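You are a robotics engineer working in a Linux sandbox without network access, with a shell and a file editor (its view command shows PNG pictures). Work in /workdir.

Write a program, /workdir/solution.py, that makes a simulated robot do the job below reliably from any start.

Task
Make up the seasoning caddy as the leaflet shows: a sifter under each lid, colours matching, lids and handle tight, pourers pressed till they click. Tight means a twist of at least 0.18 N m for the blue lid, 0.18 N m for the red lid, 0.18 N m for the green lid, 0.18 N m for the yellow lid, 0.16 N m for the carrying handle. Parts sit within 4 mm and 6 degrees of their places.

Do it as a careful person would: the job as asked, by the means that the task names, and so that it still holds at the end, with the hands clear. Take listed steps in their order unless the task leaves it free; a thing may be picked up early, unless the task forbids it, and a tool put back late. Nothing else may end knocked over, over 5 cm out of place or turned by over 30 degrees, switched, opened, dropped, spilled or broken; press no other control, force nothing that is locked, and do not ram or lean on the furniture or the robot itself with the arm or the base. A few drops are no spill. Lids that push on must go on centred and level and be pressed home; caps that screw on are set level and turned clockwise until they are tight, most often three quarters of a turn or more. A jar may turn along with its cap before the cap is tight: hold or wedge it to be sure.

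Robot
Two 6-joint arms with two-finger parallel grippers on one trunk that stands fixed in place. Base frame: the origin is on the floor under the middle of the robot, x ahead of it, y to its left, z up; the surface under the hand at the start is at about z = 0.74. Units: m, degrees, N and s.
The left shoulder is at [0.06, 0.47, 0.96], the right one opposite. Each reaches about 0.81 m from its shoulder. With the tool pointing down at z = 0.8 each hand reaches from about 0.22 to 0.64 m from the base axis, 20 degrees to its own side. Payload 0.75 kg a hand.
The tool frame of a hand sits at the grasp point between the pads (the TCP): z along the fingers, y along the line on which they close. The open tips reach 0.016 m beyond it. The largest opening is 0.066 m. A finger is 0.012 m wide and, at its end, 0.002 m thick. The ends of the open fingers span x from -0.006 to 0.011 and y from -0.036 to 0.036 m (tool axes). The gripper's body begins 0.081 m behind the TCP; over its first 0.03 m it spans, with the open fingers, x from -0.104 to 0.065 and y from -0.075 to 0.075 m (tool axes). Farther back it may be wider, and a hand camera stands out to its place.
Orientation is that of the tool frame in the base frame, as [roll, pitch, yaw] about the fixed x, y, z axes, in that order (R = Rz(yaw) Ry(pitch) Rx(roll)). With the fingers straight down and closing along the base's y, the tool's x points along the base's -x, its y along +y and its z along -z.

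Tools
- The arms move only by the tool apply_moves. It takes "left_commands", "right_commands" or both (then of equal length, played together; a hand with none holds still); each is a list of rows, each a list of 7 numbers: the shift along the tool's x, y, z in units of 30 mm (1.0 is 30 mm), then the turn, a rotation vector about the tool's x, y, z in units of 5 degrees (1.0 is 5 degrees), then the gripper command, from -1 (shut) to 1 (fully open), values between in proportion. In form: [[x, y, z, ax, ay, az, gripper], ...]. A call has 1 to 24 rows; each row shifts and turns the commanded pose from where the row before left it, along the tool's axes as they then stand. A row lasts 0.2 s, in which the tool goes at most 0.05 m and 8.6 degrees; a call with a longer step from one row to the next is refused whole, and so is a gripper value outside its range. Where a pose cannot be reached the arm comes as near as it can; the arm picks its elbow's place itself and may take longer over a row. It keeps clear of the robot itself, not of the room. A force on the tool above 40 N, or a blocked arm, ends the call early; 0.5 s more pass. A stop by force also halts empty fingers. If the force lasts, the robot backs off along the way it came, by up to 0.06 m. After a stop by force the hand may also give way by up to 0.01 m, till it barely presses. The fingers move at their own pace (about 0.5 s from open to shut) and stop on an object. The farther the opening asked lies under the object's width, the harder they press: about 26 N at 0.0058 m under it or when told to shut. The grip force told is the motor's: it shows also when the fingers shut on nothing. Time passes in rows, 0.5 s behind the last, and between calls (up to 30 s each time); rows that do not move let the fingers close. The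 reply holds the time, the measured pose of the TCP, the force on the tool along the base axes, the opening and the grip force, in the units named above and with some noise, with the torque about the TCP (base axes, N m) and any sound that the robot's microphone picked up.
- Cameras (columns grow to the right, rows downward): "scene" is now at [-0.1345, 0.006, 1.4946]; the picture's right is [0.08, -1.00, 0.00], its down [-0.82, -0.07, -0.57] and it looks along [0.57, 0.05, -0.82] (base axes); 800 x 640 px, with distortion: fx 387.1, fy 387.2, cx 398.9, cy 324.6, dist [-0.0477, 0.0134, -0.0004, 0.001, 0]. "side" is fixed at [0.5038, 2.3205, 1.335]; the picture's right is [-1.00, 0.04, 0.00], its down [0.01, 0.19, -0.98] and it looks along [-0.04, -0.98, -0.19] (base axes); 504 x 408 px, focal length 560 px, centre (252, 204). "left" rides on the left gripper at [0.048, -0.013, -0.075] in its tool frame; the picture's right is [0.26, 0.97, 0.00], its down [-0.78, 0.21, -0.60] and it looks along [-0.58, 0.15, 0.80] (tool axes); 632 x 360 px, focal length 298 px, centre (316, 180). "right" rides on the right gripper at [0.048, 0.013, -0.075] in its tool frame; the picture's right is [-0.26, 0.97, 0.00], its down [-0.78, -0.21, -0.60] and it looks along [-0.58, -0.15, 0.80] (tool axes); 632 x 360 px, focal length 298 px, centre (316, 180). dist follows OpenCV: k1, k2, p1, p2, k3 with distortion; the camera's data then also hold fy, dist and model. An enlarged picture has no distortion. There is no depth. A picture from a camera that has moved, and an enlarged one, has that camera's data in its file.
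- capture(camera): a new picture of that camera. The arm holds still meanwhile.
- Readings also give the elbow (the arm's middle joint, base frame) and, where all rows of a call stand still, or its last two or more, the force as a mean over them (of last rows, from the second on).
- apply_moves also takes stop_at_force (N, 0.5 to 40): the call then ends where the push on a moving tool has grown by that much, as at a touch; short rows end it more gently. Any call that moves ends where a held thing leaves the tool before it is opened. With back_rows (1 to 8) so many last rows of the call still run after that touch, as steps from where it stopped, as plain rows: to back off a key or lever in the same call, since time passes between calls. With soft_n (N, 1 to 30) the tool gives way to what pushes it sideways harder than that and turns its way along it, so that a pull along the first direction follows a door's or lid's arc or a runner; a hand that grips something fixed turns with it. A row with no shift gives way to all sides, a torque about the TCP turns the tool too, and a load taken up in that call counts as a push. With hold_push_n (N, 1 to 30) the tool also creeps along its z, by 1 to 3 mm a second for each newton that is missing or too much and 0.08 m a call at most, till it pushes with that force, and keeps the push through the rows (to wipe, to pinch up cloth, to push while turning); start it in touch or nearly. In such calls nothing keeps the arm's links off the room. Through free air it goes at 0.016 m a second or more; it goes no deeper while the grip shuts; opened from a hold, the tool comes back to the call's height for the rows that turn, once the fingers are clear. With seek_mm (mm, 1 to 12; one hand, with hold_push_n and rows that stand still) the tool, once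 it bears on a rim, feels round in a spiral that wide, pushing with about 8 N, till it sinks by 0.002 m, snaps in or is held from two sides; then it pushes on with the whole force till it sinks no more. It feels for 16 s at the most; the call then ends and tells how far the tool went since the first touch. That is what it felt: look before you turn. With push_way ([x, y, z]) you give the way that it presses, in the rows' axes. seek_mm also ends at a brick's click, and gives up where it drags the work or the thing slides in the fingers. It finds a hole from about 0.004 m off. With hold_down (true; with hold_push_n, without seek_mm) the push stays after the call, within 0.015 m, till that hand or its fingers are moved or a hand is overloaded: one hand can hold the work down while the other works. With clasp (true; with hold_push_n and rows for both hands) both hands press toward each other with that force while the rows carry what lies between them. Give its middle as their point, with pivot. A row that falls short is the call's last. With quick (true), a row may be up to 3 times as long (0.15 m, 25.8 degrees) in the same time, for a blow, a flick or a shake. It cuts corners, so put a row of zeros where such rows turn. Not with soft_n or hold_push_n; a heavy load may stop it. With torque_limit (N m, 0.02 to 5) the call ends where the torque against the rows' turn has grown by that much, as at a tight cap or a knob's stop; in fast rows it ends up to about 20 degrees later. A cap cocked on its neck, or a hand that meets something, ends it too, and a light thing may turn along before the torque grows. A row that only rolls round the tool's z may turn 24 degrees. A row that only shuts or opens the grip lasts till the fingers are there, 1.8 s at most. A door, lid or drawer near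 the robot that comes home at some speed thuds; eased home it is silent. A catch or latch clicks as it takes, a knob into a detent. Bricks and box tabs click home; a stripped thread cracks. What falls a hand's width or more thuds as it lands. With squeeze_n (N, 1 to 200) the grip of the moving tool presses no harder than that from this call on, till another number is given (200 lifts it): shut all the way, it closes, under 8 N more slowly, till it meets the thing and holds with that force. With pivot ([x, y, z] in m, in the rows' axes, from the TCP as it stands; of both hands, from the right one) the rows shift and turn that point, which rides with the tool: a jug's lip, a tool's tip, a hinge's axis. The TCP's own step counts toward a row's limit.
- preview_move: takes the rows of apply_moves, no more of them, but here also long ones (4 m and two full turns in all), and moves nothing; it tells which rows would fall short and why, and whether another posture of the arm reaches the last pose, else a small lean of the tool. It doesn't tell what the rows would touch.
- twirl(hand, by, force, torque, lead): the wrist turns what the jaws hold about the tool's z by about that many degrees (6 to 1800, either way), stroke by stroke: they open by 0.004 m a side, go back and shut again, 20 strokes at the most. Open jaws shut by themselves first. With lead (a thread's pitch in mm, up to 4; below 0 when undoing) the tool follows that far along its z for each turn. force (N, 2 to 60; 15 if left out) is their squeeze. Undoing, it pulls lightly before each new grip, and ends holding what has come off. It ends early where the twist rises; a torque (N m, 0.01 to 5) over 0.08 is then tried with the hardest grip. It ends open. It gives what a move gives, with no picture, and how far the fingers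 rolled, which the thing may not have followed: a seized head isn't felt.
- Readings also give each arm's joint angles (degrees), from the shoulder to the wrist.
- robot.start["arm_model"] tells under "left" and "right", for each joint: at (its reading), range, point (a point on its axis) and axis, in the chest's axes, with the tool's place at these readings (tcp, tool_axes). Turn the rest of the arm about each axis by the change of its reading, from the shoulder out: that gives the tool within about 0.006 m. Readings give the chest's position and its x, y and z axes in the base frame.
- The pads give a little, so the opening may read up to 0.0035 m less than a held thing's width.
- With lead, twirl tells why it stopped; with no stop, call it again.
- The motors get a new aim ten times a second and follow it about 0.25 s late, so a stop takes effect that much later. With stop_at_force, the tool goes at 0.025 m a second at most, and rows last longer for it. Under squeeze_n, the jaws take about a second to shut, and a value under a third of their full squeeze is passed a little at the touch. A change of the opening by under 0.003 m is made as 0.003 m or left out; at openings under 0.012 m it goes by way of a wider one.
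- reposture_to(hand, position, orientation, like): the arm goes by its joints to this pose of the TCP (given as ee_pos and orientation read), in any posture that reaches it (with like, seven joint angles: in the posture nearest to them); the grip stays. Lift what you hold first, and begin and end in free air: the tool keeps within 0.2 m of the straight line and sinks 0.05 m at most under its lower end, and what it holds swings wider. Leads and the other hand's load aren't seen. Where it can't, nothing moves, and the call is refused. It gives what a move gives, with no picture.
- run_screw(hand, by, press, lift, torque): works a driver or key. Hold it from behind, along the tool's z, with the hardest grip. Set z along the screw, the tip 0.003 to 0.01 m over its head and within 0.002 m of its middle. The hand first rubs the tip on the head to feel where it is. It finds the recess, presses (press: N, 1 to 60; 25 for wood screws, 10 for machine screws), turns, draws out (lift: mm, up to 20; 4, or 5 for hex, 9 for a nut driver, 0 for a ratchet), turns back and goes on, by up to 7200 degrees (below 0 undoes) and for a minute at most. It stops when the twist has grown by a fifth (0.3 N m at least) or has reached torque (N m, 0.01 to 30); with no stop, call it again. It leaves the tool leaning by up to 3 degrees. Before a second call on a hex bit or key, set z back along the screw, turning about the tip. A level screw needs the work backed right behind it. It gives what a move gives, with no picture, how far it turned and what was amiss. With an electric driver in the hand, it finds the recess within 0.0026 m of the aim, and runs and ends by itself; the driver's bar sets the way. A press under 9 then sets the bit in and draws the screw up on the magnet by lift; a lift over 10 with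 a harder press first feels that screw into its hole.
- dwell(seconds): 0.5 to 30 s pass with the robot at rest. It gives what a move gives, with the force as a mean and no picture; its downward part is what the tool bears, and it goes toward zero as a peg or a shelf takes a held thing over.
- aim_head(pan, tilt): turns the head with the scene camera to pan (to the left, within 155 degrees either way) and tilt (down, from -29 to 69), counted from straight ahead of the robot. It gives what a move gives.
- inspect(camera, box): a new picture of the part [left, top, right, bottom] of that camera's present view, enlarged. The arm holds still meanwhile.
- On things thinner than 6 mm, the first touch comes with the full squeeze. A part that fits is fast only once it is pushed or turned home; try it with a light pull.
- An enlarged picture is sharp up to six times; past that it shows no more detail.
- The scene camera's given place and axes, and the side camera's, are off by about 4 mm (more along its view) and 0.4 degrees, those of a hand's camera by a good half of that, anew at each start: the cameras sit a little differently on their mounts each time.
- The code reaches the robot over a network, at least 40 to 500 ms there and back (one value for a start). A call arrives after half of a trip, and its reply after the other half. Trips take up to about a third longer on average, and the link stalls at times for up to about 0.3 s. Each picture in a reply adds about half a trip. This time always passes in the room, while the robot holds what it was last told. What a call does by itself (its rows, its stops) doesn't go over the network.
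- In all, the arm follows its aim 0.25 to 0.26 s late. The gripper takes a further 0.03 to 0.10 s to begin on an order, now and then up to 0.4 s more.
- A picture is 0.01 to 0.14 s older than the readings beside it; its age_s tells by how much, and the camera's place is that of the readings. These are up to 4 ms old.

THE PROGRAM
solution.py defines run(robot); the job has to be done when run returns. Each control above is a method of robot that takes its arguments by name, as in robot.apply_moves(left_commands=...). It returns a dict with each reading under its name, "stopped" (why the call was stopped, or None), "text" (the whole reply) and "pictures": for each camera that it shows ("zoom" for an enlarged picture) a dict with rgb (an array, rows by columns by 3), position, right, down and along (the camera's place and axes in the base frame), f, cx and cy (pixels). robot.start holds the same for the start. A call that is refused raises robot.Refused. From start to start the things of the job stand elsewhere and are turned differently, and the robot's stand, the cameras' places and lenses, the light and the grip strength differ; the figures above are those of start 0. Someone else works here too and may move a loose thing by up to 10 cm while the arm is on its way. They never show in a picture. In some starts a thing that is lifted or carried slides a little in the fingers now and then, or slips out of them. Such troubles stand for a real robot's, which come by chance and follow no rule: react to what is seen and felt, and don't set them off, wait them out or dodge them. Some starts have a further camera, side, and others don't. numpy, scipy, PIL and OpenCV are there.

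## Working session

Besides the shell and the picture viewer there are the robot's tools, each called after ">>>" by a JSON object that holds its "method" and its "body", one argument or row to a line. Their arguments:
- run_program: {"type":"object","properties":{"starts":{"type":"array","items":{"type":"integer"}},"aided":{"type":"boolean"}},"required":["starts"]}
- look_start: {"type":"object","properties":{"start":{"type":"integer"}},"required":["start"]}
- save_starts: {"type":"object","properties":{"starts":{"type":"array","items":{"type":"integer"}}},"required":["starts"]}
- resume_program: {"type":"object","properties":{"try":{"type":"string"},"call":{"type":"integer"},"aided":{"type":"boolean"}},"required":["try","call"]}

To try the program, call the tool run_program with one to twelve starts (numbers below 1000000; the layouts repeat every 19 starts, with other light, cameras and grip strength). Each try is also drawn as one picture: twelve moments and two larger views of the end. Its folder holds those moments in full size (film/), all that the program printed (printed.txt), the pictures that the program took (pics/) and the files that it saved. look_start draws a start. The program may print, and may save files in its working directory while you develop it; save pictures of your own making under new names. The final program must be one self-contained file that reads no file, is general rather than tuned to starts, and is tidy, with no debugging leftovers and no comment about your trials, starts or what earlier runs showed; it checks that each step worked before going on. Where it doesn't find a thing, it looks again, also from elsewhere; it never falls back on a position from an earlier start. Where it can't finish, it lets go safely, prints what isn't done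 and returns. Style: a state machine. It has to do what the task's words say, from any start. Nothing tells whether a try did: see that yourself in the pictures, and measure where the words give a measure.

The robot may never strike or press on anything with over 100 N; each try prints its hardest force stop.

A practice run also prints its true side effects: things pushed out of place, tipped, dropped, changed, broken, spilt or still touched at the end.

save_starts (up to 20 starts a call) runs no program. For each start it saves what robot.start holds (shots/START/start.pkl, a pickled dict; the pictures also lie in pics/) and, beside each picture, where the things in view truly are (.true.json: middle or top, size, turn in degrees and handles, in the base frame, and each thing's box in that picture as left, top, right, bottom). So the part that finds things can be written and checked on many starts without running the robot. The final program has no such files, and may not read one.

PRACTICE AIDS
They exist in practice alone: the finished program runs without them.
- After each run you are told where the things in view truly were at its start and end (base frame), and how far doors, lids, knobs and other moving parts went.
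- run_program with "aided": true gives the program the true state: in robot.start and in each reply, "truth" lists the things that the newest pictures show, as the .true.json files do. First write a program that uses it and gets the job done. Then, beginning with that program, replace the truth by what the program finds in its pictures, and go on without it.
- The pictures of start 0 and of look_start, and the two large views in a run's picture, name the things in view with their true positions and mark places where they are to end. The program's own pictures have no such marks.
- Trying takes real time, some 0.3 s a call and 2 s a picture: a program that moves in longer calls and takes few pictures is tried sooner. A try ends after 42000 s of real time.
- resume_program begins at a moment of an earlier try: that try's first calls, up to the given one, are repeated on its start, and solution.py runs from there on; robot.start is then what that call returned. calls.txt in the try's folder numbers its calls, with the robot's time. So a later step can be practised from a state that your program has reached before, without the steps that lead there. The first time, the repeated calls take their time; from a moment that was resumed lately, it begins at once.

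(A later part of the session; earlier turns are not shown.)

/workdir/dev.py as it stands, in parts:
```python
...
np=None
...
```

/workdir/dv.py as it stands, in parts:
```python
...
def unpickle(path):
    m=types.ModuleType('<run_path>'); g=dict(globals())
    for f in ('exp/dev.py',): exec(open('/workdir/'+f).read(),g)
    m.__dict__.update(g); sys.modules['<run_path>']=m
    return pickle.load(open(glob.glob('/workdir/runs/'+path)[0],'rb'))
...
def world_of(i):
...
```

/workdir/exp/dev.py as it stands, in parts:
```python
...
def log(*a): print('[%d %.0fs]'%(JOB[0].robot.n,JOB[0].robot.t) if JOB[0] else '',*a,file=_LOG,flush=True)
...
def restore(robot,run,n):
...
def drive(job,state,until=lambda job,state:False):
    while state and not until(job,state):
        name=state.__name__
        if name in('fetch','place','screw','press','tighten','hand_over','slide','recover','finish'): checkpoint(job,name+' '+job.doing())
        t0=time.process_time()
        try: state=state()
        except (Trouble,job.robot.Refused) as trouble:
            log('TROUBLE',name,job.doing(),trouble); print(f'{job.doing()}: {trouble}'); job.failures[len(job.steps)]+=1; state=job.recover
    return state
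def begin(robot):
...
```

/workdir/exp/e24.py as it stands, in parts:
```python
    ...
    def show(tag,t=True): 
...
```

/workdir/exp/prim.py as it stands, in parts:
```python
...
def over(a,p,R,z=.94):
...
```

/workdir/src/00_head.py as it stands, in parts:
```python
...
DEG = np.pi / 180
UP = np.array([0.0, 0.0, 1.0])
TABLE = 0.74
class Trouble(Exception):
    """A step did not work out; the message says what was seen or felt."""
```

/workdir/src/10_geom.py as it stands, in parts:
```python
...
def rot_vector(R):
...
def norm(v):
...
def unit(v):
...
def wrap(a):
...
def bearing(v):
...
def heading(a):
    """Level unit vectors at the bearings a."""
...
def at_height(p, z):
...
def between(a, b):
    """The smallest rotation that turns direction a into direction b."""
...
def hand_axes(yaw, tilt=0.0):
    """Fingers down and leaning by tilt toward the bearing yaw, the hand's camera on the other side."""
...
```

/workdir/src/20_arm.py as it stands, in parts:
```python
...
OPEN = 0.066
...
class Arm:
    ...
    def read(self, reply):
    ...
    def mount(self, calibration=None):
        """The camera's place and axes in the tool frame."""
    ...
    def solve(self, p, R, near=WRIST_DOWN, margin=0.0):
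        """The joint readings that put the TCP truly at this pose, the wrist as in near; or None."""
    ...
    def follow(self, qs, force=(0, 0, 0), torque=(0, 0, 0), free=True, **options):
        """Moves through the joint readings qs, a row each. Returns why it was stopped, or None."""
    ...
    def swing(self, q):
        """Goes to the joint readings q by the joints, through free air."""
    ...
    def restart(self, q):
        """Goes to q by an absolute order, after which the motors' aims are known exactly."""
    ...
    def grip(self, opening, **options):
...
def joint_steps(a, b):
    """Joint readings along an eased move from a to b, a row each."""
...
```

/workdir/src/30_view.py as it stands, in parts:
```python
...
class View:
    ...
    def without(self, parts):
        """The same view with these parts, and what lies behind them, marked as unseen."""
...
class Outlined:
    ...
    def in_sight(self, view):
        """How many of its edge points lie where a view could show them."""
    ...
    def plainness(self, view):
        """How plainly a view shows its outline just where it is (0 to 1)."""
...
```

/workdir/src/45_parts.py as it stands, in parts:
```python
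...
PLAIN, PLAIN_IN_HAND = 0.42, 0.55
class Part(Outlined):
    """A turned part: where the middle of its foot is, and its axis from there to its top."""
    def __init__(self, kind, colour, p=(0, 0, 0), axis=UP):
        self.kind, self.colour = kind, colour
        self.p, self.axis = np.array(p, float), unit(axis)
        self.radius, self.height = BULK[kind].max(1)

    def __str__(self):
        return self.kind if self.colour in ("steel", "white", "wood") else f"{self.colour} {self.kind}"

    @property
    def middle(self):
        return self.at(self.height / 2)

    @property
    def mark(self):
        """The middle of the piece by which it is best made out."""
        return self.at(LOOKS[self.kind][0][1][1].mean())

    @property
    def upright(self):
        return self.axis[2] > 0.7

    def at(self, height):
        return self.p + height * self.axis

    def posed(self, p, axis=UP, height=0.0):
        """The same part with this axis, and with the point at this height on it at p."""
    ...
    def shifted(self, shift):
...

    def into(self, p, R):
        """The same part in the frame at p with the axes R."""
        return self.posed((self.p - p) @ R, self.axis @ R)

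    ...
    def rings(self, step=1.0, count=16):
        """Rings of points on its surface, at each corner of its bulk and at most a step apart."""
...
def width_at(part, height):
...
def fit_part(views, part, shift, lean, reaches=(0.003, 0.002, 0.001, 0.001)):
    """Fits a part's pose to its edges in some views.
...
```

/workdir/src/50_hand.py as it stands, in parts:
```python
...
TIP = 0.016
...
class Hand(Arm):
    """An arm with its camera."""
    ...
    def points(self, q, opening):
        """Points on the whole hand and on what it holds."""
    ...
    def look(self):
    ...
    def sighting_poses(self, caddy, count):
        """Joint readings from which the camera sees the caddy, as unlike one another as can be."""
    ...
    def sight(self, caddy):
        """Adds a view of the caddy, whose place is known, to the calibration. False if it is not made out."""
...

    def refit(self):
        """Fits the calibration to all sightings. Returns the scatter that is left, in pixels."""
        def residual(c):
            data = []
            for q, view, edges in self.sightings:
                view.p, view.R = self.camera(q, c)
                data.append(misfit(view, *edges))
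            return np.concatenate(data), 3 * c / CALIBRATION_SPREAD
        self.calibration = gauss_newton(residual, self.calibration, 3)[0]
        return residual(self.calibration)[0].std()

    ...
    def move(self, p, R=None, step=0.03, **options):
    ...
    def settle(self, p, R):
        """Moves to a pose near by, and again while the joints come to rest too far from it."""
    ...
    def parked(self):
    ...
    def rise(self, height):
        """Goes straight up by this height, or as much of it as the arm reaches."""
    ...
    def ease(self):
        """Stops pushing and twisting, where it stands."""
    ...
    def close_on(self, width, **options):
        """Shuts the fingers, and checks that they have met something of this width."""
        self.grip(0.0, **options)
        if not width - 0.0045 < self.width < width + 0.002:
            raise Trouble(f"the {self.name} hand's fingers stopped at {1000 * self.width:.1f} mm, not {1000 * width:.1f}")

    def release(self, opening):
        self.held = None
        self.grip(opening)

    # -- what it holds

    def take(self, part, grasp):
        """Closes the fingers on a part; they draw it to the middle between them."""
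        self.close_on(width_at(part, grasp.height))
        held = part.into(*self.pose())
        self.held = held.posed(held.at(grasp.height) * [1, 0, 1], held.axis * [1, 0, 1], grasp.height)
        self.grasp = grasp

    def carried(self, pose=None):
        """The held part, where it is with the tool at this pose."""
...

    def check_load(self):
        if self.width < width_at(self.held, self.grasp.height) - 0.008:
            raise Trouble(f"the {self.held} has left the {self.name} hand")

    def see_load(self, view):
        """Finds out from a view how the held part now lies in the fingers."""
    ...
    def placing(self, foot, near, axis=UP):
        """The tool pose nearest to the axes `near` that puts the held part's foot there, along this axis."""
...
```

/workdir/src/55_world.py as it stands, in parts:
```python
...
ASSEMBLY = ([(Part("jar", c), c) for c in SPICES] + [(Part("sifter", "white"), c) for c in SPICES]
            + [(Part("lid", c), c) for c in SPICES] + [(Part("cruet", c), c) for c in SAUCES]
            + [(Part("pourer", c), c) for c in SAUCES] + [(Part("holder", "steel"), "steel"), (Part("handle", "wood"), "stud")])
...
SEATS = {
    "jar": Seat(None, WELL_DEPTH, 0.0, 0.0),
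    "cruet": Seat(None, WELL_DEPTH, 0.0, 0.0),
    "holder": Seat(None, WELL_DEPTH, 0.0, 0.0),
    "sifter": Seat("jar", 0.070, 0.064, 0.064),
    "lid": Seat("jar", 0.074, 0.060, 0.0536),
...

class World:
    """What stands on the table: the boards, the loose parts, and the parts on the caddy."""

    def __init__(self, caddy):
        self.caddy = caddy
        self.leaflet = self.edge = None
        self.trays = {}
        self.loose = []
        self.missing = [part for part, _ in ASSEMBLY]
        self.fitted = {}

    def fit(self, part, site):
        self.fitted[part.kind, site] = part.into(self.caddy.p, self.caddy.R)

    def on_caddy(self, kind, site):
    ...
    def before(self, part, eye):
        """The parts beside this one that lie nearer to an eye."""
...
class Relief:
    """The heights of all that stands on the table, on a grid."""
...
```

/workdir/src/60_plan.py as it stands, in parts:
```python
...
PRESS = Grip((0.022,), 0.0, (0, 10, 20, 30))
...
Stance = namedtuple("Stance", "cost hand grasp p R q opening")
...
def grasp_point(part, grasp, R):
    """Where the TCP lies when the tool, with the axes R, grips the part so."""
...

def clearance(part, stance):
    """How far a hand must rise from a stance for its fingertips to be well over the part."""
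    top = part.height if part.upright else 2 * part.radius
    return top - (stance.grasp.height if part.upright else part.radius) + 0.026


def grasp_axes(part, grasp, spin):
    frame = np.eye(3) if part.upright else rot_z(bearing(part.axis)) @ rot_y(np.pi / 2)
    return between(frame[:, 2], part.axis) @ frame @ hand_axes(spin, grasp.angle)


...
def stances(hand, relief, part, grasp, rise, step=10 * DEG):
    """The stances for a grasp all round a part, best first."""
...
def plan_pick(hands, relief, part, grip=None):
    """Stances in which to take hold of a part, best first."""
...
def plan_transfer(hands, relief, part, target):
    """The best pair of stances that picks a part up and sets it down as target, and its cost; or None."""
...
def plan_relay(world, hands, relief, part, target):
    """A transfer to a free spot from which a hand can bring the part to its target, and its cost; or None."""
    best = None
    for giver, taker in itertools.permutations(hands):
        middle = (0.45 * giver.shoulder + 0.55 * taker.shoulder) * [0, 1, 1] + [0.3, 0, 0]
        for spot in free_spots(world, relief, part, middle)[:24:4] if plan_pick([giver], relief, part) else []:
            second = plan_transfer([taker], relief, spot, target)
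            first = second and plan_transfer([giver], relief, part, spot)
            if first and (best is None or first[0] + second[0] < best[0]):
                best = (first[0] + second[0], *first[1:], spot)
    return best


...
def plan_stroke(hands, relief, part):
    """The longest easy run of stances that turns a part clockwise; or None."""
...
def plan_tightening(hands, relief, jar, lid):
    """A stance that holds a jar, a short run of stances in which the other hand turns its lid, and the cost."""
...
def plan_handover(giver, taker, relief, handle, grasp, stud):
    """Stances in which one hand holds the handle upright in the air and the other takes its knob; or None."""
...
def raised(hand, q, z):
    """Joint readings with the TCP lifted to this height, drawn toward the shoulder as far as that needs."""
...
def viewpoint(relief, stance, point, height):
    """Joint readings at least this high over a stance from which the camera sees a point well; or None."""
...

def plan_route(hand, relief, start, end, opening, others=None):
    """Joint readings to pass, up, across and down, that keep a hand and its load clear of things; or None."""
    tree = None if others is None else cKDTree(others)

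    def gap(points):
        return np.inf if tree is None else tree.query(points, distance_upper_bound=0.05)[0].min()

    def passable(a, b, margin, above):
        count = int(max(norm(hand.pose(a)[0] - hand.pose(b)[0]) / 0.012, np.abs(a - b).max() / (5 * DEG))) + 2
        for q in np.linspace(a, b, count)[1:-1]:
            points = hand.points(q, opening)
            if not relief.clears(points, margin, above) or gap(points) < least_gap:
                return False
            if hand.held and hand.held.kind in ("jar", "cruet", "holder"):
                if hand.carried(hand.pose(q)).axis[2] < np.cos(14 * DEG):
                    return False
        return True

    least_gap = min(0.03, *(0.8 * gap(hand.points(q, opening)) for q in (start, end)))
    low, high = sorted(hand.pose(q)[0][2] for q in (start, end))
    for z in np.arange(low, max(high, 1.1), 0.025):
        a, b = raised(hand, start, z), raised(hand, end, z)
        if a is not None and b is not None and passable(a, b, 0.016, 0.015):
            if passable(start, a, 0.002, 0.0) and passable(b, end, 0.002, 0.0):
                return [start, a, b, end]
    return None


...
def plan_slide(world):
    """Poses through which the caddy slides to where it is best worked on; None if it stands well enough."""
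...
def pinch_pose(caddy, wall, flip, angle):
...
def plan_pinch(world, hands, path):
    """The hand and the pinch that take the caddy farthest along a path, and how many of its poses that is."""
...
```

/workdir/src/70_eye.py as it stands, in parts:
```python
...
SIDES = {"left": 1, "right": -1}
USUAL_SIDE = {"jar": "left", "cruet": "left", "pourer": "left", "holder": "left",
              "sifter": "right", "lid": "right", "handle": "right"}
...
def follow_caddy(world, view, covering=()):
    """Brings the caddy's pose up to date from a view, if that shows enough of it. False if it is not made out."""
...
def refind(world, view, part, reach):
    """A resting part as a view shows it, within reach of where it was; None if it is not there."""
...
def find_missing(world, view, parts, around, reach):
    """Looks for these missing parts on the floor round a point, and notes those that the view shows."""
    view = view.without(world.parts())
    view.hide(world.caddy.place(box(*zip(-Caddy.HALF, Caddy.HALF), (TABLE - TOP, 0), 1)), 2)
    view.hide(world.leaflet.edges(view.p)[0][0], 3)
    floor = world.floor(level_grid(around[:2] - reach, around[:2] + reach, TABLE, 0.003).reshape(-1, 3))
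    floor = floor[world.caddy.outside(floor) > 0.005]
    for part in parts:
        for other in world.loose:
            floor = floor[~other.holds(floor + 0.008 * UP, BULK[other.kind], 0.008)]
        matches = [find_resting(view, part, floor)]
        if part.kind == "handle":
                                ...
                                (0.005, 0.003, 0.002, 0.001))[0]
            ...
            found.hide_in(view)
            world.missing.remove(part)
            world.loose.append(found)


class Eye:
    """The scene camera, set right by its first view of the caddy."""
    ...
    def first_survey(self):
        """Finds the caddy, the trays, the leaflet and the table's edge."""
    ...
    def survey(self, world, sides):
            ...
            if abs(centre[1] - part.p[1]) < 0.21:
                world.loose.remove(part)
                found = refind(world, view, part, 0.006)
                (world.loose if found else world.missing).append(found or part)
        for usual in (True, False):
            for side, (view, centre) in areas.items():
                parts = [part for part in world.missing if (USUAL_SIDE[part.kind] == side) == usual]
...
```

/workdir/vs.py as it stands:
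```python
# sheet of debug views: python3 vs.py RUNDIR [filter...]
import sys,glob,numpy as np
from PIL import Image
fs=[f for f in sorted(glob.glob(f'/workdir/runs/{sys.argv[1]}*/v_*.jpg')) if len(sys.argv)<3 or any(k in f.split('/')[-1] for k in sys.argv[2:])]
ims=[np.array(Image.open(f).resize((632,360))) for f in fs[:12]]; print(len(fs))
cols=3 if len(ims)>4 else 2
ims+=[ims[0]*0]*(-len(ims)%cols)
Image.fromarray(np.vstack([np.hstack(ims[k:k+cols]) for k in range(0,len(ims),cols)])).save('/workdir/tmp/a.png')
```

```bash
cd /workdir && cat > src/80_job.py <<'E'


# ---------------------------------------------------------------- the job

PITCH = 0.003
# The twist that counts as tight, a little over the 0.18 N m that are asked.
TIGHT = 0.2
# Downward pushes in N: to seat a part, to keep a jar from turning along, and to make a pourer click.
SEATING_PUSH = 4.0
SCREW_PUSHES = (9.0, 13.0)
PRESS_PUSHES = (0, 6, 12, 16, 20, 24, 27, 30, 32)
# Where a part is tried again when it has met the rim of its seat.
RETRY_OFFSETS = [np.zeros(3), np.zeros(3), *(0.0013 * heading(np.array([0, 180, 90, 270]) * DEG))]
ATTEMPTS = 6


class Job:
    """The state machine. Each state is a method that does its work and returns the next state."""

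    def __init__(self, robot):
        self.robot = robot
        self.hands = [Hand(robot, side) for side in SIDES]
        self.eye = Eye(robot)
        self.world = None
        self.steps = list(ASSEMBLY)
        self.hand = self.source = None
        self.slides = 0
        self.failures = Counter()

    def run(self, state):
        while state:
            try:
                state = state()
            except (Trouble, self.robot.Refused) as trouble:
                print(f"{self.doing()}: {trouble}")
                self.failures[len(self.steps)] += 1
                state = self.recover

    def doing(self):
        return step_name(*self.steps[0]) if self.steps else "clearing the hands"

    # -- moves that mind the room

    def other(self, hand):
        return self.hands[hand is self.hands[0]]

    def upper_first(self):
        return sorted(self.hands, key=lambda hand: -hand.pose()[0][2])

    def travel(self, hand, q, opening=None):
        """Takes a hand over everything to these joint readings."""
        hand.opening = opening or hand.opening
        other = self.other(hand)
        route = None if q is None else plan_route(hand, Relief(self.world), hand.q, q, max(hand.opening, hand.width),
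                                                  other.points(other.q, other.width))
        if route is None:
            raise Trouble(f"no free way for the {hand.name} hand")
        hand.run([q for a, b in itertools.pairwise(route) for q in joint_steps(a, b)])

    def hover(self, stance, point, height):
        """Takes the open hand at least this high over a stance, and returns its view of a point there."""
        self.travel(stance.hand, viewpoint(Relief(self.world), stance, point, height), stance.opening)
        return stance.hand.look()

    def descend(self, stance, p, R, height):
        """Takes a hand to this height over a pose near a stance, and straight down to that pose."""
        hand = stance.hand
        q = hand.solve(p, R, stance.q)
        self.travel(hand, q if q is None else raised(hand, q, p[2] + height))
        hand.move(p + 0.02 * UP, R)
        hand.settle(p, R)

    def reach(self, stance, part):
        """Takes the open hand down round a part that lies a little off where a stance expects it."""
        self.descend(stance, grasp_point(part, stance.grasp, stance.R), stance.R, clearance(part, stance))

    def park(self, *hands):
        for hand in hands or self.upper_first():
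            if not hand.parked():
                self.travel(hand, hand.rest)
            if not hand.aim_known:
                hand.restart(hand.rest)

    # -- looks at the caddy

    def see_caddy(self, hand, view):
        """Brings the caddy's pose up to date from a hand's view. Returns whether it has stayed where it was."""
        last, other = self.world.caddy, self.other(hand)
        covering = ([hand.carried()] if hand.held else []) + ([] if other.parked() else [other])
        if not follow_caddy(self.world, view, covering):
            raise Trouble(f"the {hand.name} camera does not make out the caddy")
        return norm(self.world.caddy.p - last.p) + 0.15 * abs(wrap(self.world.caddy.yaw - last.yaw)) < 0.008

    def see_seated(self, view, part):
        """A part on the caddy as a view shows it, near the pose given."""
        view = view.without(self.world.before(part, view.p))
        found = fit_part([view], part, np.diag([0.0015, 0.0015, 0.003]), np.diag([1, 1, 0]) * DEG,
                         (0.005, 0.003, 0.002, 0.001, 0.001))[0]
        if found.plainness(view) < PLAIN:
            raise Trouble(f"the {part} is not seen on its seat")
        return found

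    def sight_top(self, stance):
        """Hovers over a stance, and returns the part of the present step upright where the camera sees it."""
        part, site = self.steps[0]
        top = self.world.on_caddy(part.kind, site)
        view = self.hover(stance, top.mark, clearance(top, stance))
        if not self.see_caddy(stance.hand, view):
            raise Trouble("the caddy has moved")
        top = self.see_seated(view, self.world.on_caddy(part.kind, site)).righted()
        self.world.fit(top, site)
        return top

    def to_go(self, part):
        """How far the part of the present step stands above its home."""
        return part.p[2] - self.world.caddy.site(self.steps[0][1], SEATS[part.kind].home)[2]

    # -- states: getting ready

    def set_up(self):
        """Takes stock of the table, and calibrates each hand on the caddy."""
        for hand in self.hands:
            hand.restart(hand.rest)
        world = self.eye.first_survey()
        self.eye.survey(world, SIDES)
        for hand in self.hands:
            hand.calibrate(world.caddy)
        self.world = world
        return self.survey

    def survey(self):
        self.park()
        if not self.steps:
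            return self.finish
        part, site = self.steps[0]
        self.eye.survey(self.world, SIDES if self.world.missing else [USUAL_SIDE[part.kind]])
        return self.slide

    def slide(self):
        """Draws the caddy to where both hands can work on it."""
        part, site = self.steps[0]
        path = plan_slide(self.world) if self.slides < 8 else None
        hand, pinch, count = plan_pinch(self.world, self.hands, path) if path else (None, None, 0)
        if hand is None:
            return self.fasten if (part.kind, site) in self.world.fitted else self.fetch
        self.slides += 1
        wall = pinch[0]
        p, R = pinch_pose(path[0], *pinch)
        stance = Stance(0, hand, None, p, R, hand.solve(p, R), wall.width + 0.016)
        if not self.see_caddy(hand, self.hover(stance, p, 0.04)):
            raise Trouble("the caddy has moved")
        self.descend(stance, *pinch_pose(self.world.caddy, *pinch), 0.04)
        hand.close_on(wall.width)
        hand.run(hand.path([pinch_pose(caddy, *pinch) for caddy in path[1:count]]), free=False)
        hand.release(stance.opening)
        self.world.caddy = path[count - 1]
        hand.rise(0.04)
        return self.survey

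    # -- states: bringing a part

    def candidates(self):
        """The loose parts that would do for the present step."""
        wanted = self.steps[0][0]
        return [part for part in self.world.loose if (part.kind, part.colour) == (wanted.kind, wanted.colour)]

    def target(self):
        part, site = self.steps[0]
        return self.world.seat(part, site, SEATS[part.kind].rest)

    def search(self):
        """Looks over the table with the hands' cameras for a part that the scene camera does not show."""
        for hand in self.hands:
            for spot, q in plan_lookouts(self.world, hand):
                self.travel(hand, q, OPEN)
                find_missing(self.world, hand.look(), [self.steps[0][0]], spot, 0.16)
                if self.candidates():
                    self.park()
                    return self.fetch
            self.park()
        raise Trouble("it is nowhere to be seen")

    def fetch(self):
        """Picks the part up so that the same hand can seat it."""
        if not self.candidates():
            return self.search
        plans = [(plan_transfer(self.hands, Relief(self.world, [part]), part, self.target()), part)
                 for part in self.candidates()]
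        plans = [(*plan, part) for plan, part in plans if plan]
        if not plans:
            return self.fetch_handle if self.steps[0][0].kind == "handle" else self.relay
        _, stance, _, part = min(plans, key=lambda plan: plan[0])
        self.pick(part, stance)
        return self.place

    def relay(self):
        """Moves the part to a spot from which a hand can seat it."""
        for part in self.candidates():
            plan = plan_relay(self.world, self.hands, Relief(self.world, [part]), part, self.target())
            if plan:
                _, pick, drop, spot = plan
                self.pick(part, pick)
                self.set_down(drop, spot)
                return self.survey
        raise Trouble("no hand can bring it")

    def fetch_handle(self):
        """Picks the handle up so that the other hand can take it over."""
        handle = self.candidates()[0]
        relief, stud = Relief(self.world, [handle]), self.world.caddy.site("stud")
        best = {(stance.hand, stance.grasp): stance for stance in reversed(plan_pick(self.hands, relief, handle))}
        for stance in sorted(best.values(), key=lambda stance: stance.cost):
            if plan_handover(stance.hand, self.other(stance.hand), relief, handle, stance.grasp, stud):
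                self.pick(handle, stance)
                return self.hand_over
        raise Trouble("no hand can bring it")

    def hand_over(self):
        """The hand that holds the handle by its rod stands it up, and the other takes its knob."""
        giver, taker = self.hand, self.other(self.hand)
        plan = plan_handover(giver, taker, Relief(self.world), giver.held, giver.grasp, self.world.caddy.site("stud"))
        if plan is None:
            raise Trouble("the hands cannot pass it on")
        _, give, take = plan
        self.travel(giver, give.q)
        giver.see_load(giver.look())
        handle = giver.carried()
        view = self.hover(take, handle.mark, clearance(handle, take))
        handle = fit_part([view], handle, 0.003 * np.eye(3), DEG * np.eye(3), (0.005, 0.003, 0.002, 0.001))[0]
        if handle.plainness(view) < PLAIN:
            raise Trouble(f"the {taker.name} camera does not make it out")
        self.reach(take._replace(R=between(UP, handle.axis) @ take.R), handle)
        taker.take(handle, take.grasp)
        giver.release(give.opening + 0.01)
        self.hand = taker
        p, R = giver.pose()
        giver.move(p - 0.04 * R[:, 2])
        self.park(giver)
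        return self.place

    def pick(self, part, stance):
        self.hand = hand = stance.hand
        found = refind(self.world, self.hover(stance, part.mark, clearance(part, stance)), part, 0.009)
        if found is None:
            raise Trouble(f"the {hand.name} camera does not see it where it was")
        stance = stance._replace(R=between(part.axis, found.axis) @ stance.R)
        self.reach(stance, found)
        hand.take(found, stance.grasp)
        self.world.loose.remove(part)
        self.source = stance, found
        hand.rise(0.04)
        hand.check_load()

    def set_down(self, stance, part):
        """Sets what a hand holds down in the pose of this part, and lets go."""
        hand = stance.hand
        self.descend(stance, *hand.placing(part.p, stance.R, part.axis), 0.035)
        hand.release(stance.opening)
        self.world.loose.append(part)
        hand.rise(clearance(part, stance))

    def place(self):
        """Brings the held part over its seat, sets it in, and looks whether it sits there."""
        hand, (part, site) = self.hand, self.steps[0]
        seat = SEATS[part.kind]
        for _ in range(3):
            options = stances(hand, Relief(self.world), self.target(), hand.grasp, 0.035)
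            if not options:
                raise Trouble(f"the {hand.name} hand cannot reach its seat")
            stance = min(options, key=lambda stance: stance.cost + 0.2 * norm(stance.q - hand.q))
            p, R = hand.placing(self.world.seat(part, site, seat.entry + 0.016).p, stance.R)
            self.travel(hand, hand.solve(p, R, stance.q))
            view = hand.look()
            hand.see_load(view)
            if self.see_caddy(hand, view):
                break
        else:
            raise Trouble("the caddy keeps moving")
        self.insert(hand, stance.R)
        seated = hand.carried()
        hand.release(stance.opening)
        self.world.fit(seated, site)
        hand.rise(clearance(seated, stance))
        view = self.hover(stance, seated.mark, clearance(seated, stance))
        del self.world.fitted[part.kind, site]
        self.see_caddy(hand, view.without([seated]))
        target = self.target()
        found = self.see_seated(view, target)
        if norm((found.p - target.p)[:2]) > 0.003 or found.p[2] > target.p[2] + 0.003 or found.axis[2] < np.cos(5 * DEG):
            self.world.loose.append(found)
            raise Trouble("it does not sit in its seat")
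        self.world.fit(part.posed(at_height((found.mark + seated.mark) / 2, target.p[2])), site)
        return self.fasten

    def insert(self, hand, near):
        """Lowers the held part into its seat, trying again where it meets the rim."""
        part, site = self.steps[0]
        seat = SEATS[part.kind]

        def pose(height):
            return hand.placing(self.world.seat(part, site, height).p + offset, near)

        def is_down():
            return hand.carried().p[2] < self.target().p[2] + 0.0025

        for offset in RETRY_OFFSETS:
            hand.move(*pose(seat.entry + 0.008))
            view = hand.look()
            hand.see_load(view)
            self.see_caddy(hand, view)
            hand.settle(*pose(seat.entry + 0.004))
            hand.move(*pose(seat.rest - 0.002), step=0.005, free=False)
            if is_down():
                return
            hand.move(*pose(seat.rest - 0.002), force=-SEATING_PUSH * UP, free=False)
            if is_down():
                return hand.ease()
            hand.move(*pose(seat.entry + 0.014), free=False)
        raise Trouble("it does not go into its seat")

    # -- states: fastening a part

    def fasten(self):
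        kind = self.steps[0][0].kind
        return {"lid": self.screw, "handle": self.screw, "pourer": self.press}.get(kind, self.step_done)

    def at_site(self):
        """The relief without the parts at the present step's site."""
        return Relief(self.world, [key for key in self.world.fitted if key[1] == self.steps[0][1]])

    def screw(self):
        """Runs a lid or the handle down its thread. The handle comes tight so, as the caddy holds against it."""
        part, site = self.steps[0]
        run = plan_stroke(self.hands, self.at_site(), self.world.on_caddy(part.kind, site))
        if run is None:
            raise Trouble("no hand can turn it")
        self.park(self.other(run[0].hand))
        cap = self.sight_top(run[0])
        for push in SCREW_PUSHES:
            tight = self.turn(run, cap, push, until_tight=part.kind == "handle")
            cap = self.sight_top(run[0])
            if part.kind == "lid" and self.to_go(cap) < 0.001:
                break
            if tight and self.to_go(cap) < 0.0015:
                return self.step_done
        if part.kind == "handle":
            raise Trouble("it does not come tight")
        return self.tighten

    def tighten(self):
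        """One hand holds a jar while the other twists its lid tight."""
        site = self.steps[0][1]
        jar, lid = self.world.on_caddy("jar", site), self.world.on_caddy("lid", site)
        plan = plan_tightening(self.hands, self.at_site(), jar, lid)
        if plan is None:
            raise Trouble("the hands cannot both reach it")
        _, hold, run = plan
        holder, turner = hold.hand, run[0].hand
        self.park(turner)
        self.reach(hold, jar.posed(at_height(self.sight_top(hold).p, jar.p[2])))
        holder.close_on(width_at(jar, hold.grasp.height))
        tight = self.turn(run, self.sight_top(run[0]), 0.0, until_tight=True)
        lid = self.sight_top(run[0])
        self.park(turner)
        holder.release(hold.opening)
        holder.rise(clearance(lid, hold))
        if not tight or self.to_go(lid) > 0.0015:
            raise Trouble("it does not come tight")
        return self.step_done

    def turn(self, run, cap, push, until_tight):
        """Turns a cap home, stroke by stroke, and takes the hand off. Returns whether it was felt to be tight."""
        hand = run[0].hand
        sinking = PITCH * sum(norm(rot_vector(b.R @ a.R.T)) for a, b in itertools.pairwise(run)) / (2 * np.pi)
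        limit = {"torque_limit": TIGHT} if until_tight else {}
        self.reach(run[0], cap)
        stops = 0
        for _ in range(int((max(self.to_go(cap), 0) + 0.0015) / sinking) + 1 + 2 * until_tight):
            stops = stops + 1 if hand.stroke(run, cap, push, **limit) else 0
            cap = cap.shifted(-np.clip(self.to_go(cap), 0, sinking) * UP)
            if stops == 2:
                # A stop turns the hand back a little, so the last twist goes without one.
                hand.stroke(run, cap, push, count=4)
                break
        self.world.fit(cap, self.steps[0][1])
        hand.rise(clearance(cap, run[0]))
        return stops == 2

    def press(self):
        """Presses a pourer by its collar, with a fingertip on each side of its spout, till it clicks."""
        part, site = self.steps[0]
        options = plan_pick(self.hands, self.at_site(), self.world.on_caddy(part.kind, site), PRESS)
        if not options:
            raise Trouble("no hand can press it")
        stance = options[0]
        hand, R = stance.hand, stance.R
        self.park(self.other(hand))
        pourer = self.sight_top(stance)
        # Leaning fingers bear with a corner of their tips.
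        p = grasp_point(pourer, stance.grasp, R) - 0.004 * min(stance.grasp.angle / (15 * DEG), 1) * R[:, 0]
        hand.opening = 0.014
        self.descend(stance, p + 0.004 * UP, R, 0.035)
        for push in PRESS_PUSHES:
            hand.run([hand.solve(p, R, stance.q)], force=-push * UP, free=False)
            clicked = "snap" in hand.reply["text"]
            if clicked:
                break
        hand.move(p + 0.01 * UP, R, free=False)
        hand.rise(0.025)
        if not clicked:
            raise Trouble("it does not click")
        self.sight_top(stance)
        return self.step_done

    def step_done(self):
        print(f"{self.doing()}: done")
        self.steps.pop(0)
        return self.survey

    # -- states: trouble, and the end

    def recover(self):
        """Takes the hands off the work after a failure, and puts back what they hold."""
        failures = self.failures[len(self.steps)]
        if failures > ATTEMPTS + 2:
            return self.give_up
        for hand in self.upper_first() if self.world else []:
            if not hand.parked():
                hand.withdraw()
            if hand.held:
                self.set_down(*self.source)
            self.park(hand)
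        if failures >= ATTEMPTS:
            return self.give_up
        return self.survey if self.world else self.set_up

    def give_up(self):
        print("Not done:", ", ".join(step_name(*step) for step in self.steps) or "clearing the hands")

    def finish(self):
        print("The caddy is made up.")


def run(robot):
    job = Job(robot)
    job.run(job.set_up)
E
python3 - <<'E'
p='src/55_world.py'; s=open(p).read()
s=s.replace("        self.missing = [part for part, _ in ASSEMBLY]\n","")
s=s.replace('''    def fit(self, part, site):''','''    @property
    def missing(self):
        """The parts whose place is not known."""
        wanted, found = (Counter((part.kind, part.colour) for part in parts)
                         for parts in ([part for part, _ in ASSEMBLY], self.parts()))
        return [Part(*key) for key in (wanted - found).elements()]

    def fit(self, part, site):''')
s=s.replace('''class World:''','''def step_name(part, site):
    return f"sifter on the {site} jar" if part.kind == "sifter" else str(part)


class World:''')
open(p,'w').write(s)

p='src/70_eye.py'; s=open(p).read()
s=s.replace("            world.missing.remove(part)\n","")
s=s.replace('''                world.loose.remove(part)
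                found = refind(world, view, part, 0.006)
                (world.loose if found else world.missing).append(found or part)
''','''                world.loose.remove(part)
                hidden = part.in_sight(view.without(world.before(part, view.p))) < 0.5 * part.in_sight(view)
                found = part if hidden else refind(world, view, part, 0.006)
                world.loose += [found] if found else []
''')
open(p,'w').write(s)

p='src/45_parts.py'; s=open(p).read()
s=s.replace('''    def into(self, p, R):''','''    def righted(self):
        """The same part turned upright about its mark."""
        return self.posed(self.mark, UP, norm(self.mark - self.p))

    def into(self, p, R):''')
open(p,'w').write(s)

p='src/50_hand.py'; s=open(p).read()
s=s.replace('''    def refit(self):''','''    def calibrate(self, caddy):
        """Looks at the caddy, whose place is known, from several poses, and goes back to rest."""
        self.sightings = []
        for q in self.sighting_poses(caddy, 8):
            self.swing(q)
            self.sight(caddy)
        self.swing(self.rest)
        if len(self.sightings) < 6 or self.refit() > 0.6:
            raise Trouble(f"the {self.name} hand's views of the caddy do not agree")

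    def refit(self):''')
s=s.replace('''    # -- what it holds
''','''    def stroke(self, run, cap, push, count=None, **options):
        """Goes back to the first of a run of stances, grips a cap, turns it through so many of them and lets go.

        Returns whether the cap's twist stopped the turn.
        """
        grasp = run[0].grasp
        qs = self.path([(grasp_point(cap, grasp, stance.R), stance.R) for stance in run], run[0].q)
        self.run(qs and qs[:np.argmin(norm(qs - self.q))][::-1])
        self.settle(*self.pose(qs[0]))
        self.close_on(width_at(cap, grasp.height))
        stopped = self.follow(qs[:count], force=-push * UP, free=False, **options)
        if stopped and "torque" not in stopped:
            raise Trouble(f"the {self.name} hand was stopped: {stopped}")
        self.ease()
        self.release(run[0].opening)
        return bool(stopped)

    def withdraw(self):
        """Stops pushing, lets go of all but a part that it carries, and rises."""
        self.ease()
        if self.held and not self.has_load():
            self.held = None
        if not self.held and self.opening < self.width + 0.002:
            self.grip(min(self.width + 0.012, OPEN))
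        self.rise(0.05 if self.held else 0.08)

    # -- what it holds
''')
s=s.replace('''    def check_load(self):
        if self.width < width_at(self.held, self.grasp.height) - 0.008:
''','''    def has_load(self):
        return self.width > width_at(self.held, self.grasp.height) - 0.008

    def check_load(self):
        if not self.has_load():
''')
open(p,'w').write(s)

p='src/60_plan.py'; s=open(p).read()
i=s.index('def clearance'); j=s.index('def grasp_axes')
s=s[:i]+'''def clearance(part, stance):
    """How far a hand must rise from a stance for its fingertips to be well over the part."""
    return part.rings()[..., 2].max() + 0.018 - (stance.p + TIP * stance.R[:, 2])[2]


'''+s[j:]
s=s.replace("for giver, taker in itertools.permutations(hands):\n        middle","for giver, taker in itertools.product(hands, hands):\n        middle")
s=s.replace('''def plan_route(''','''def plan_lookouts(world, hand):
    """Spots all over a hand's half of the table, each with joint readings from which its camera sees it."""
    found = []
    for y, x in itertools.product(-hand.side * np.array([0.0, 0.2, 0.4, 0.6]), (0.34, 0.58)):
        spot = np.array([x, y + world.caddy.p[1] / 2, TABLE])
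        lens, axes = hand.mount()
        for tilt in (-20, -10, 0, 15):
            R = hand_axes(bearing(spot - hand.shoulder), tilt * DEG)
            q = hand.solve(spot - 0.36 * R @ axes @ unit([0, -0.15, 1]) - R @ lens, R, margin=3 * DEG)
            if q is not None:
                found.append((spot, q))
                break
    return found


def plan_route(''')
open(p,'w').write(s)
p='exp/dev.py'; s=open(p).read()
s=s.replace("'slide','recover','finish')","'recover','finish','relay','search','fetch_handle')")
open(p,'w').write(s)
E
cat > exp/full.py <<'E'
VERBOSE=False
_turn0=Job.turn
def _turn(self,run,cap,push,until_tight):
    log('  turn',run[0].hand.name,'tilt %.0f'%(run[0].grasp.angle/DEG),'x%d'%len(run),'open %.0f'%(run[0].opening*1e3),'to go %.1f'%(self.to_go(cap)*1e3),push,until_tight)
    return _turn0(self,run,cap,push,until_tight)
Job.turn=_turn
_ease0=Hand.ease
def _ease(h):
    log('    ease F',h.force,'roll %.2f'%(h.torque@h.pose()[1][:,2]),'w %.1f'%(h.width*1e3),(h.reply['stopped'] or '')[:18]); _ease0(h)
Hand.ease=_ease
def run(robot):
    job=begin(robot); drive(job,job.set_up)
E
cat > res.sh <<'E'
#!/bin/bash
# res.sh RUN CALL STATE : build a solution that resumes
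cat > exp/resume.py <<F
VERBOSE=${4:-False}
def run(robot):
    job=restore(robot,'$1',$2); drive(job,job.$3)
F
python3 build.py exp/dev.py exp/full.py exp/resume.py
E
chmod +x res.sh; ./res.sh 034_start7 304 tighten; cat > t9.py <<'E'
from dv import *
w,H=world_of(0)
for h in H: print([(s[:2].round(2).tolist(),h.pose(q)[0][2].round(2)) for s,q in plan_lookouts(w,h)])
E
python3 t9.py
```

```text
[([0.34, -0.01], np.float64(1.0)), ([0.58, -0.01], np.float64(0.94)), ([0.34, 0.19], np.float64(1.01)), ([0.58, 0.19], np.float64(0.98)), ([0.34, 0.39], np.float64(1.01)), ([0.58, 0.39], np.float64(1.0)), ([0.34, 0.59], np.float64(1.01)), ([0.58, 0.59], np.float64(1.0))]
[([0.34, -0.01], np.float64(1.0)), ([0.58, -0.01], np.float64(0.94)), ([0.34, -0.21], np.float64(1.01)), ([0.58, -0.21], np.float64(0.98)), ([0.34, -0.41], np.float64(1.01)), ([0.58, -0.41], np.float64(1.0)), ([0.34, -0.61], np.float64(1.01)), ([0.58, -0.61], np.float64(1.0))]
```

>>> {"method": "resume_program", "body": {
  "try": "034_start7",
  "call": 304
}}

```text
start 7: the program ran to its end; ended at 1656 s after 645 calls; force stops 0; side effects: none; picture: runs/037_start7/film.png
truly, at the start (base frame, m): bamboo caddy middle [0.496, 0.026, 0.761], turned 75.0 degrees; salt jar middle [0.535, 0.276, 0.779], turned -168.0 degrees; sifter middle [0.343, -0.161, 0.745], turned -121.0 degrees; chilli jar middle [0.448, 0.425, 0.779], turned -90.0 degrees; sifter middle [0.422, -0.295, 0.749], turned 136.0 degrees; pepper jar middle [0.457, 0.335, 0.779], turned 171.0 degrees; sifter middle [0.645, -0.308, 0.749], turned -98.0 degrees; cumin jar middle [0.538, 0.425, 0.779], turned -90.0 degrees; sifter middle [0.481, -0.249, 0.749], turned -89.0 degrees; soy cruet middle [0.628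, 0.34, 0.796], turned -90.0 degrees; vinegar cruet middle [0.608, 0.418, 0.796], turned -142.0 degrees; toothpick holder middle [0.604, 0.274, 0.774], turned -71.0 degrees; blue lid middle [0.538, -0.215, 0.755], turned -90.0 degrees; red lid middle [0.623, -0.385, 0.755], turned -90.0 degrees; green lid middle [0.525, -0.401, 0.755], turned 106.0 degrees; yellow lid middle [0.56, -0.284, 0.755], turned 12.0 degrees
truly, at the end (base frame, m): bamboo caddy middle [0.433, 0.079, 0.761], turned -4.0 degrees; salt jar middle [0.323, 0.05, 0.787], turned -124.0 degrees; sifter middle [0.395, 0.045, 0.821], turned 90.0 degrees; chilli jar middle [0.395, 0.045, 0.787], turned 69.0 degrees; sifter middle [0.539, 0.032, 0.821], turned 5.0 degrees; pepper jar middle [0.467, 0.038, 0.787], turned 149.0 degrees; sifter middle [0.467, 0.037, 0.821], turned -20.0 degrees; cumin jar middle [0.538, 0.032, 0.787], turned -120.0 degrees; soy cruet middle [0.628, 0.34, 0.796], turned -90.0 degrees; vinegar cruet middle [0.608, 0.418, 0.796], turned -142.0 degrees; toothpick holder middle [0.604, 0.274, 0.774], turned -71.0 degrees; blue lid middle [0.323, 0.05, 0.818], turned -10.0 degrees; red lid middle [0.395, 0.045, 0.818], turned 120.0 degrees; green lid middle [0.528, -0.401, 0.755], turned 106.0 degrees; yellow lid middle [0.562, -0.284, 0.755], turned 13.0 degrees; black pourer middle [0.343, 0.244, 0.753], turned -8.0 degrees
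blue lid: done
red lid: it does not come tight
red lid: it does not come tight
red lid: done
green lid: the right camera does not see it where it was
green lid: the right camera does not see it where it was
green lid: the right camera does not see it where it was
green lid: the right camera does not see it where it was
green lid: the right camera does not see it where it was
green lid: the right camera does not see it where it was
Not done: green lid, yellow lid
```

```bash
cd /workdir; cat runs/037_start7/dev.log | grep -v "TEXT \['stopped" | cut -c1-130 | awk '!/ease/ || ++n%1==0' | head -120; python3 vs.py 037 refind
```

```text
[304 559s] checkpoint tighten blue lid
[309 579s]   seated blue lid [ 0.   -0.01 -0.12] [-0.11 -0.37] plain 0.78
[319 596s]   seated blue lid [ 0.24  1.4  -0.02] [-0.15  0.43] plain 0.95
[319 596s]   turn left tilt 40 x5 open 63 to go 0.5 0.0 True
[326 606s]     ease F [-7.6  5.   2.6] roll -0.95 w 45.4 
[332 614s]     ease F [-7.2  3.2  1.7] roll -0.63 w 45.5 
[338 622s]     ease F [-6.4  3.2  0.9] roll -0.59 w 45.6 
[345 632s]     ease F [-6.9  5.4  2.1] roll -0.44 w 45.6 
[351 639s]     ease F [ 3.1 -2.8  0.9] roll 0.52 w 45.6 stopped in row 5 (
[359 648s]     ease F [ 5.  -0.8  2.8] roll 0.35 w 45.6 stopped in row 4 (
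[367 657s]     ease F [-6.8  3.8  2. ] roll -0.82 w 46.2 
[372 662s]   seated blue lid [2.89 0.66 0.82] [ 0.7  -0.09] plain 0.95
[381 682s]   caddy scene True [ 0.67  0.24 -0.24] [435.4   78.55  -3.74]
[381 682s] checkpoint fetch red lid
[383 689s]   refind red lid [ 0.4  -0.77 -0.34] turn 0 plain 0.89
[392 699s] checkpoint place red lid
[394 705s]   load red lid shift [-2.55 -0.25  0.54] axis [ 0.51  0.79 -0.17] plain 0.66 w 45.0 
[396 706s]   load red lid shift [-0.   -0.03 -0.01] axis [-0.09  0.13  0.03] plain 0.66 w 45.1 
[406 716s]   load red lid shift [-0.36 -0.07 -0.79] axis [ 1.08  0.72 -0.35] plain 0.65 w 45.2 
[416 726s]   seated red lid [-1.22  1.38  0.12] [-0.14  0.27] plain 0.90
[416 726s] checkpoint screw red lid
[421 744s]   seated red lid [ 0.37  0.02 -0.17] [-0.04  0.37] plain 0.59
[421 744s]   turn left tilt 0 x45 open 63 to go 6.2 9.0 False
[433 766s]     ease F [ 5.8 -8.7  8.2] roll -0.13 w 45.6 
[444 794s]     ease F [ 3.1 -6.3  6.5] roll -0.17 w 45.3 
[453 820s]     ease F [ 7.3 -9.5 10.2] roll -0.21 w 45.8 
[460 839s]   seated red lid [-1.09 -0.68  1.31] [-0.05  0.31] plain 0.54
[460 839s]   turn left tilt 0 x45 open 63 to go 1.3 13.0 False
[468 857s]     ease F [ 2.5 -5.4 13. ] roll -0.20 w 45.2 
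[477 884s]     ease F [ 4.6 -6.5 14.9] roll -0.36 w 45.6 
[484 902s]   seated red lid [0.1  0.17 0.82] [-0.15  0.31] plain 0.53
[484 902s] checkpoint tighten red lid
[489 922s]   seated red lid [-0.29  0.52 -0.56] [-0.25 -0.76] plain 1.00
[500 940s]   seated red lid [0.98 1.35 0.53] [-0.78  0.04] plain 0.97
[500 940s]   turn left tilt 30 x5 open 58 to go 0.8 0.0 True
[507 949s]     ease F [-8.9  5.7  1.9] roll -0.75 w 46.0 
[513 957s]     ease F [-10.3   8.6   2.7] roll -0.71 w 45.6 
[519 965s]     ease F [-9.2  9.1  3.1] roll -0.85 w 45.6 
[525 973s]     ease F [-9.6  7.3  2.6] roll -0.81 w 45.8 
[531 980s]     ease F [-8.8  7.1  1.7] roll -0.77 w 45.8 
[537 988s]     ease F [-9.4  8.5  3.5] roll -0.81 w 45.5 
[543 996s]     ease F [ 6.1 -3.4  3.1] roll 0.54 w 45.5 stopped in row 5 (
[553 1007s]     ease F [-10.1   3.9  -0.7] roll -0.96 w 45.9 
[562 1018s]     ease F [-8.9  5.7 -0.2] roll -0.86 w 45.8 
[569 1027s]     ease F [-8.7  6.   0. ] roll -0.91 w 45.6 
[576 1035s]     ease F [-9.   7.9  1.3] roll -0.91 w 45.5 
[582 1044s]     ease F [-8.4  4.9  0.2] roll -0.97 w 45.5 
[588 1052s]     ease F [-9.1  6.5  1.5] roll -0.73 w 45.5 
[594 1059s]     ease F [ 6.4 -3.1  1.6] roll 0.41 w 46.0 stopped in row 4 (
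[600 1066s]     ease F [-8.2  6.6  1.2] roll -0.77 w 45.4 
[608 1076s]     ease F [-9.7  7.3  1. ] roll -0.66 w 45.4 
[613 1081s]   seated red lid [ 3.14 -1.13  0.81] [-0.22 -0.4 ] plain 1.00
[618 1093s] TROUBLE tighten red lid it does not come tight
[618 1093s] checkpoint recover red lid
[618 1093s]     ease F [ 5.2  6.5 -7. ] roll -0.02 w 61.7 
[625 1105s]   caddy scene True [ 1.25  0.86 -0.13] [436.9   79.58  -3.93]
[625 1105s] checkpoint screw red lid
[628 1115s]   seated red lid [-1.92 -1.88 -0.02] [-0.11  0.33] plain 0.54
[628 1115s]   turn left tilt 0 x45 open 63 to go 0.8 9.0 False
[641 1137s]     ease F [ 2.  -4.4  8.7] roll -0.22 w 45.4 
[648 1156s]   seated red lid [-1.56 -0.3   0.97] [-0.21  0.15] plain 0.52
[648 1156s] checkpoint tighten red lid
[653 1175s]   seated red lid [-0.21  0.5  -0.45] [-0.2  -0.47] plain 0.99
[664 1193s]   seated red lid [1.12 1.52 0.84] [-0.51 -0.11] plain 0.98
[664 1193s]   turn left tilt 20 x5 open 58 to go 1.4 0.0 True
[673 1204s]     ease F [-9.2  8.5  3.5] roll -0.66 w 45.6 
[679 1212s]     ease F [-10.3   9.2   2.7] roll -0.79 w 45.6 
[685 1220s]     ease F [-8.7  8.2  2.5] roll -0.75 w 45.4 
[691 1229s]     ease F [-10.3   8.6   0.7] roll -0.84 w 45.3 
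[697 1236s]     ease F [ 7.4 -6.3  0.7] roll 0.60 w 45.9 stopped in row 3 (
[706 1246s]     ease F [-9.3  7.7  1.4] roll -0.92 w 45.6 
[714 1256s]     ease F [-10.2   9.5   0.4] roll -0.78 w 45.3 
[720 1264s]     ease F [-8.6  8.7 -0.2] roll -0.73 w 45.3 
[727 1273s]     ease F [-9.1  7.4  1. ] roll -0.76 w 45.3 
[733 1281s]     ease F [-9.8  8.1  1.9] roll -0.71 w 45.3 
[739 1289s]     ease F [-9.3  8.2  0.3] roll -0.76 w 45.2 
[746 1298s]     ease F [ 6.8 -6.1  0.5] roll 0.55 w 45.9 stopped in row 4 (
[753 1306s]     ease F [-8.4  7.  -0.1] roll -0.83 w 45.5 
[761 1315s]     ease F [-9.4  8.3  1. ] roll -0.70 w 45.2 
[767 1324s]     ease F [-8.7  7.6  0.2] roll -0.77 w 45.4 
[773 1332s]     ease F [-10.2   8.1   0.5] roll -0.70 w 45.2 
[779 1340s]     ease F [-8.4  7.9  0.9] roll -0.66 w 45.2 
[786 1349s]     ease F [-8.6  9.7  1.7] roll -0.71 w 45.1 
[793 1358s]     ease F [-8.2  7.5  0.4] roll -0.66 w 45.1 
[799 1365s]     ease F [-9.2  9.3  2.2] roll -0.72 w 45.2 
[804 1371s]   seated red lid [ 2.07 -2.73  1.68] [-0.39 -1.  ] plain 0.94
[809 1382s] TROUBLE tighten red lid it does not come tight
[809 1382s] checkpoint recover red lid
[809 1382s]     ease F [ 5.7  6.9 -6.5] roll -0.05 w 61.5 
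[817 1396s]   caddy scene True [ 0.67 -0.28  0.1 ] [437.78  79.42  -3.84]
[817 1396s] checkpoint screw red lid
[820 1405s]   seated red lid [-0.64  1.17 -0.82] [-0.14  0.21] plain 0.53
[820 1405s]   turn left tilt 0 x45 open 63 to go 0.9 9.0 False
[827 1422s]     ease F [ 1.3 -3.2 10.3] roll -0.20 w 45.4 
[834 1441s]   seated red lid [-1.98  1.26  0.76] [0.08 0.21] plain 0.55
[834 1441s] checkpoint tighten red lid
[839 1460s]   seated red lid [-1.25  0.58 -0.4 ] [-0.31 -0.67] plain 1.00
[849 1478s]   seated red lid [1.93 0.55 1.41] [-0.    0.04] plain 1.00
[849 1478s]   turn left tilt 40 x5 open 58 to go 1.8 0.0 True
[856 1487s]     ease F [ 5.7 -4.   0.4] roll 0.78 w 45.6 stopped in row 4 (
[864 1495s]     ease F [ 6.5 -3.   1.7] roll 0.18 w 45.5 stopped in row 3 (
[872 1504s]     ease F [-9.9  5.6  2.6] roll -0.90 w 46.1 
[877 1509s]   seated red lid [ 0.69 -0.06 -0.42] [0.57 0.11] plain 1.00
[886 1530s]   caddy scene True [-1.07 -0.29  0.  ] [437.96  79.36  -3.82]
[886 1530s] checkpoint fetch green lid
[889 1539s]   refind green lid NONE
[889 1539s] TROUBLE fetch green lid the right camera does not see it where it was
[889 1539s] checkpoint recover green lid
[889 1539s]     ease F [-8.5  1.1  3.1] roll 0.04 w 61.5 
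[897 1551s]   caddy scene True [-0.  0. -0.] [437.95  79.36  -3.82]
[897 1551s] checkpoint fetch green lid
[900 1560s]   refind green lid NONE
[900 1560s] TROUBLE fetch green lid the right camera does not see it where it was
[900 1560s] checkpoint recover green lid
[900 1560s]     ease F [-8.1 -0.6  3.1] roll 0.06 w 63.0 
[908 1573s]   caddy scene True [ 0. -0.  0.] [437.96  79.36  -3.82]
[908 1573s] checkpoint fetch green lid
[911 1582s]   refind green lid NONE
[911 1582s] TROUBLE fetch green lid the right camera does not see it where it was
[911 1582s] checkpoint recover green lid
7
```

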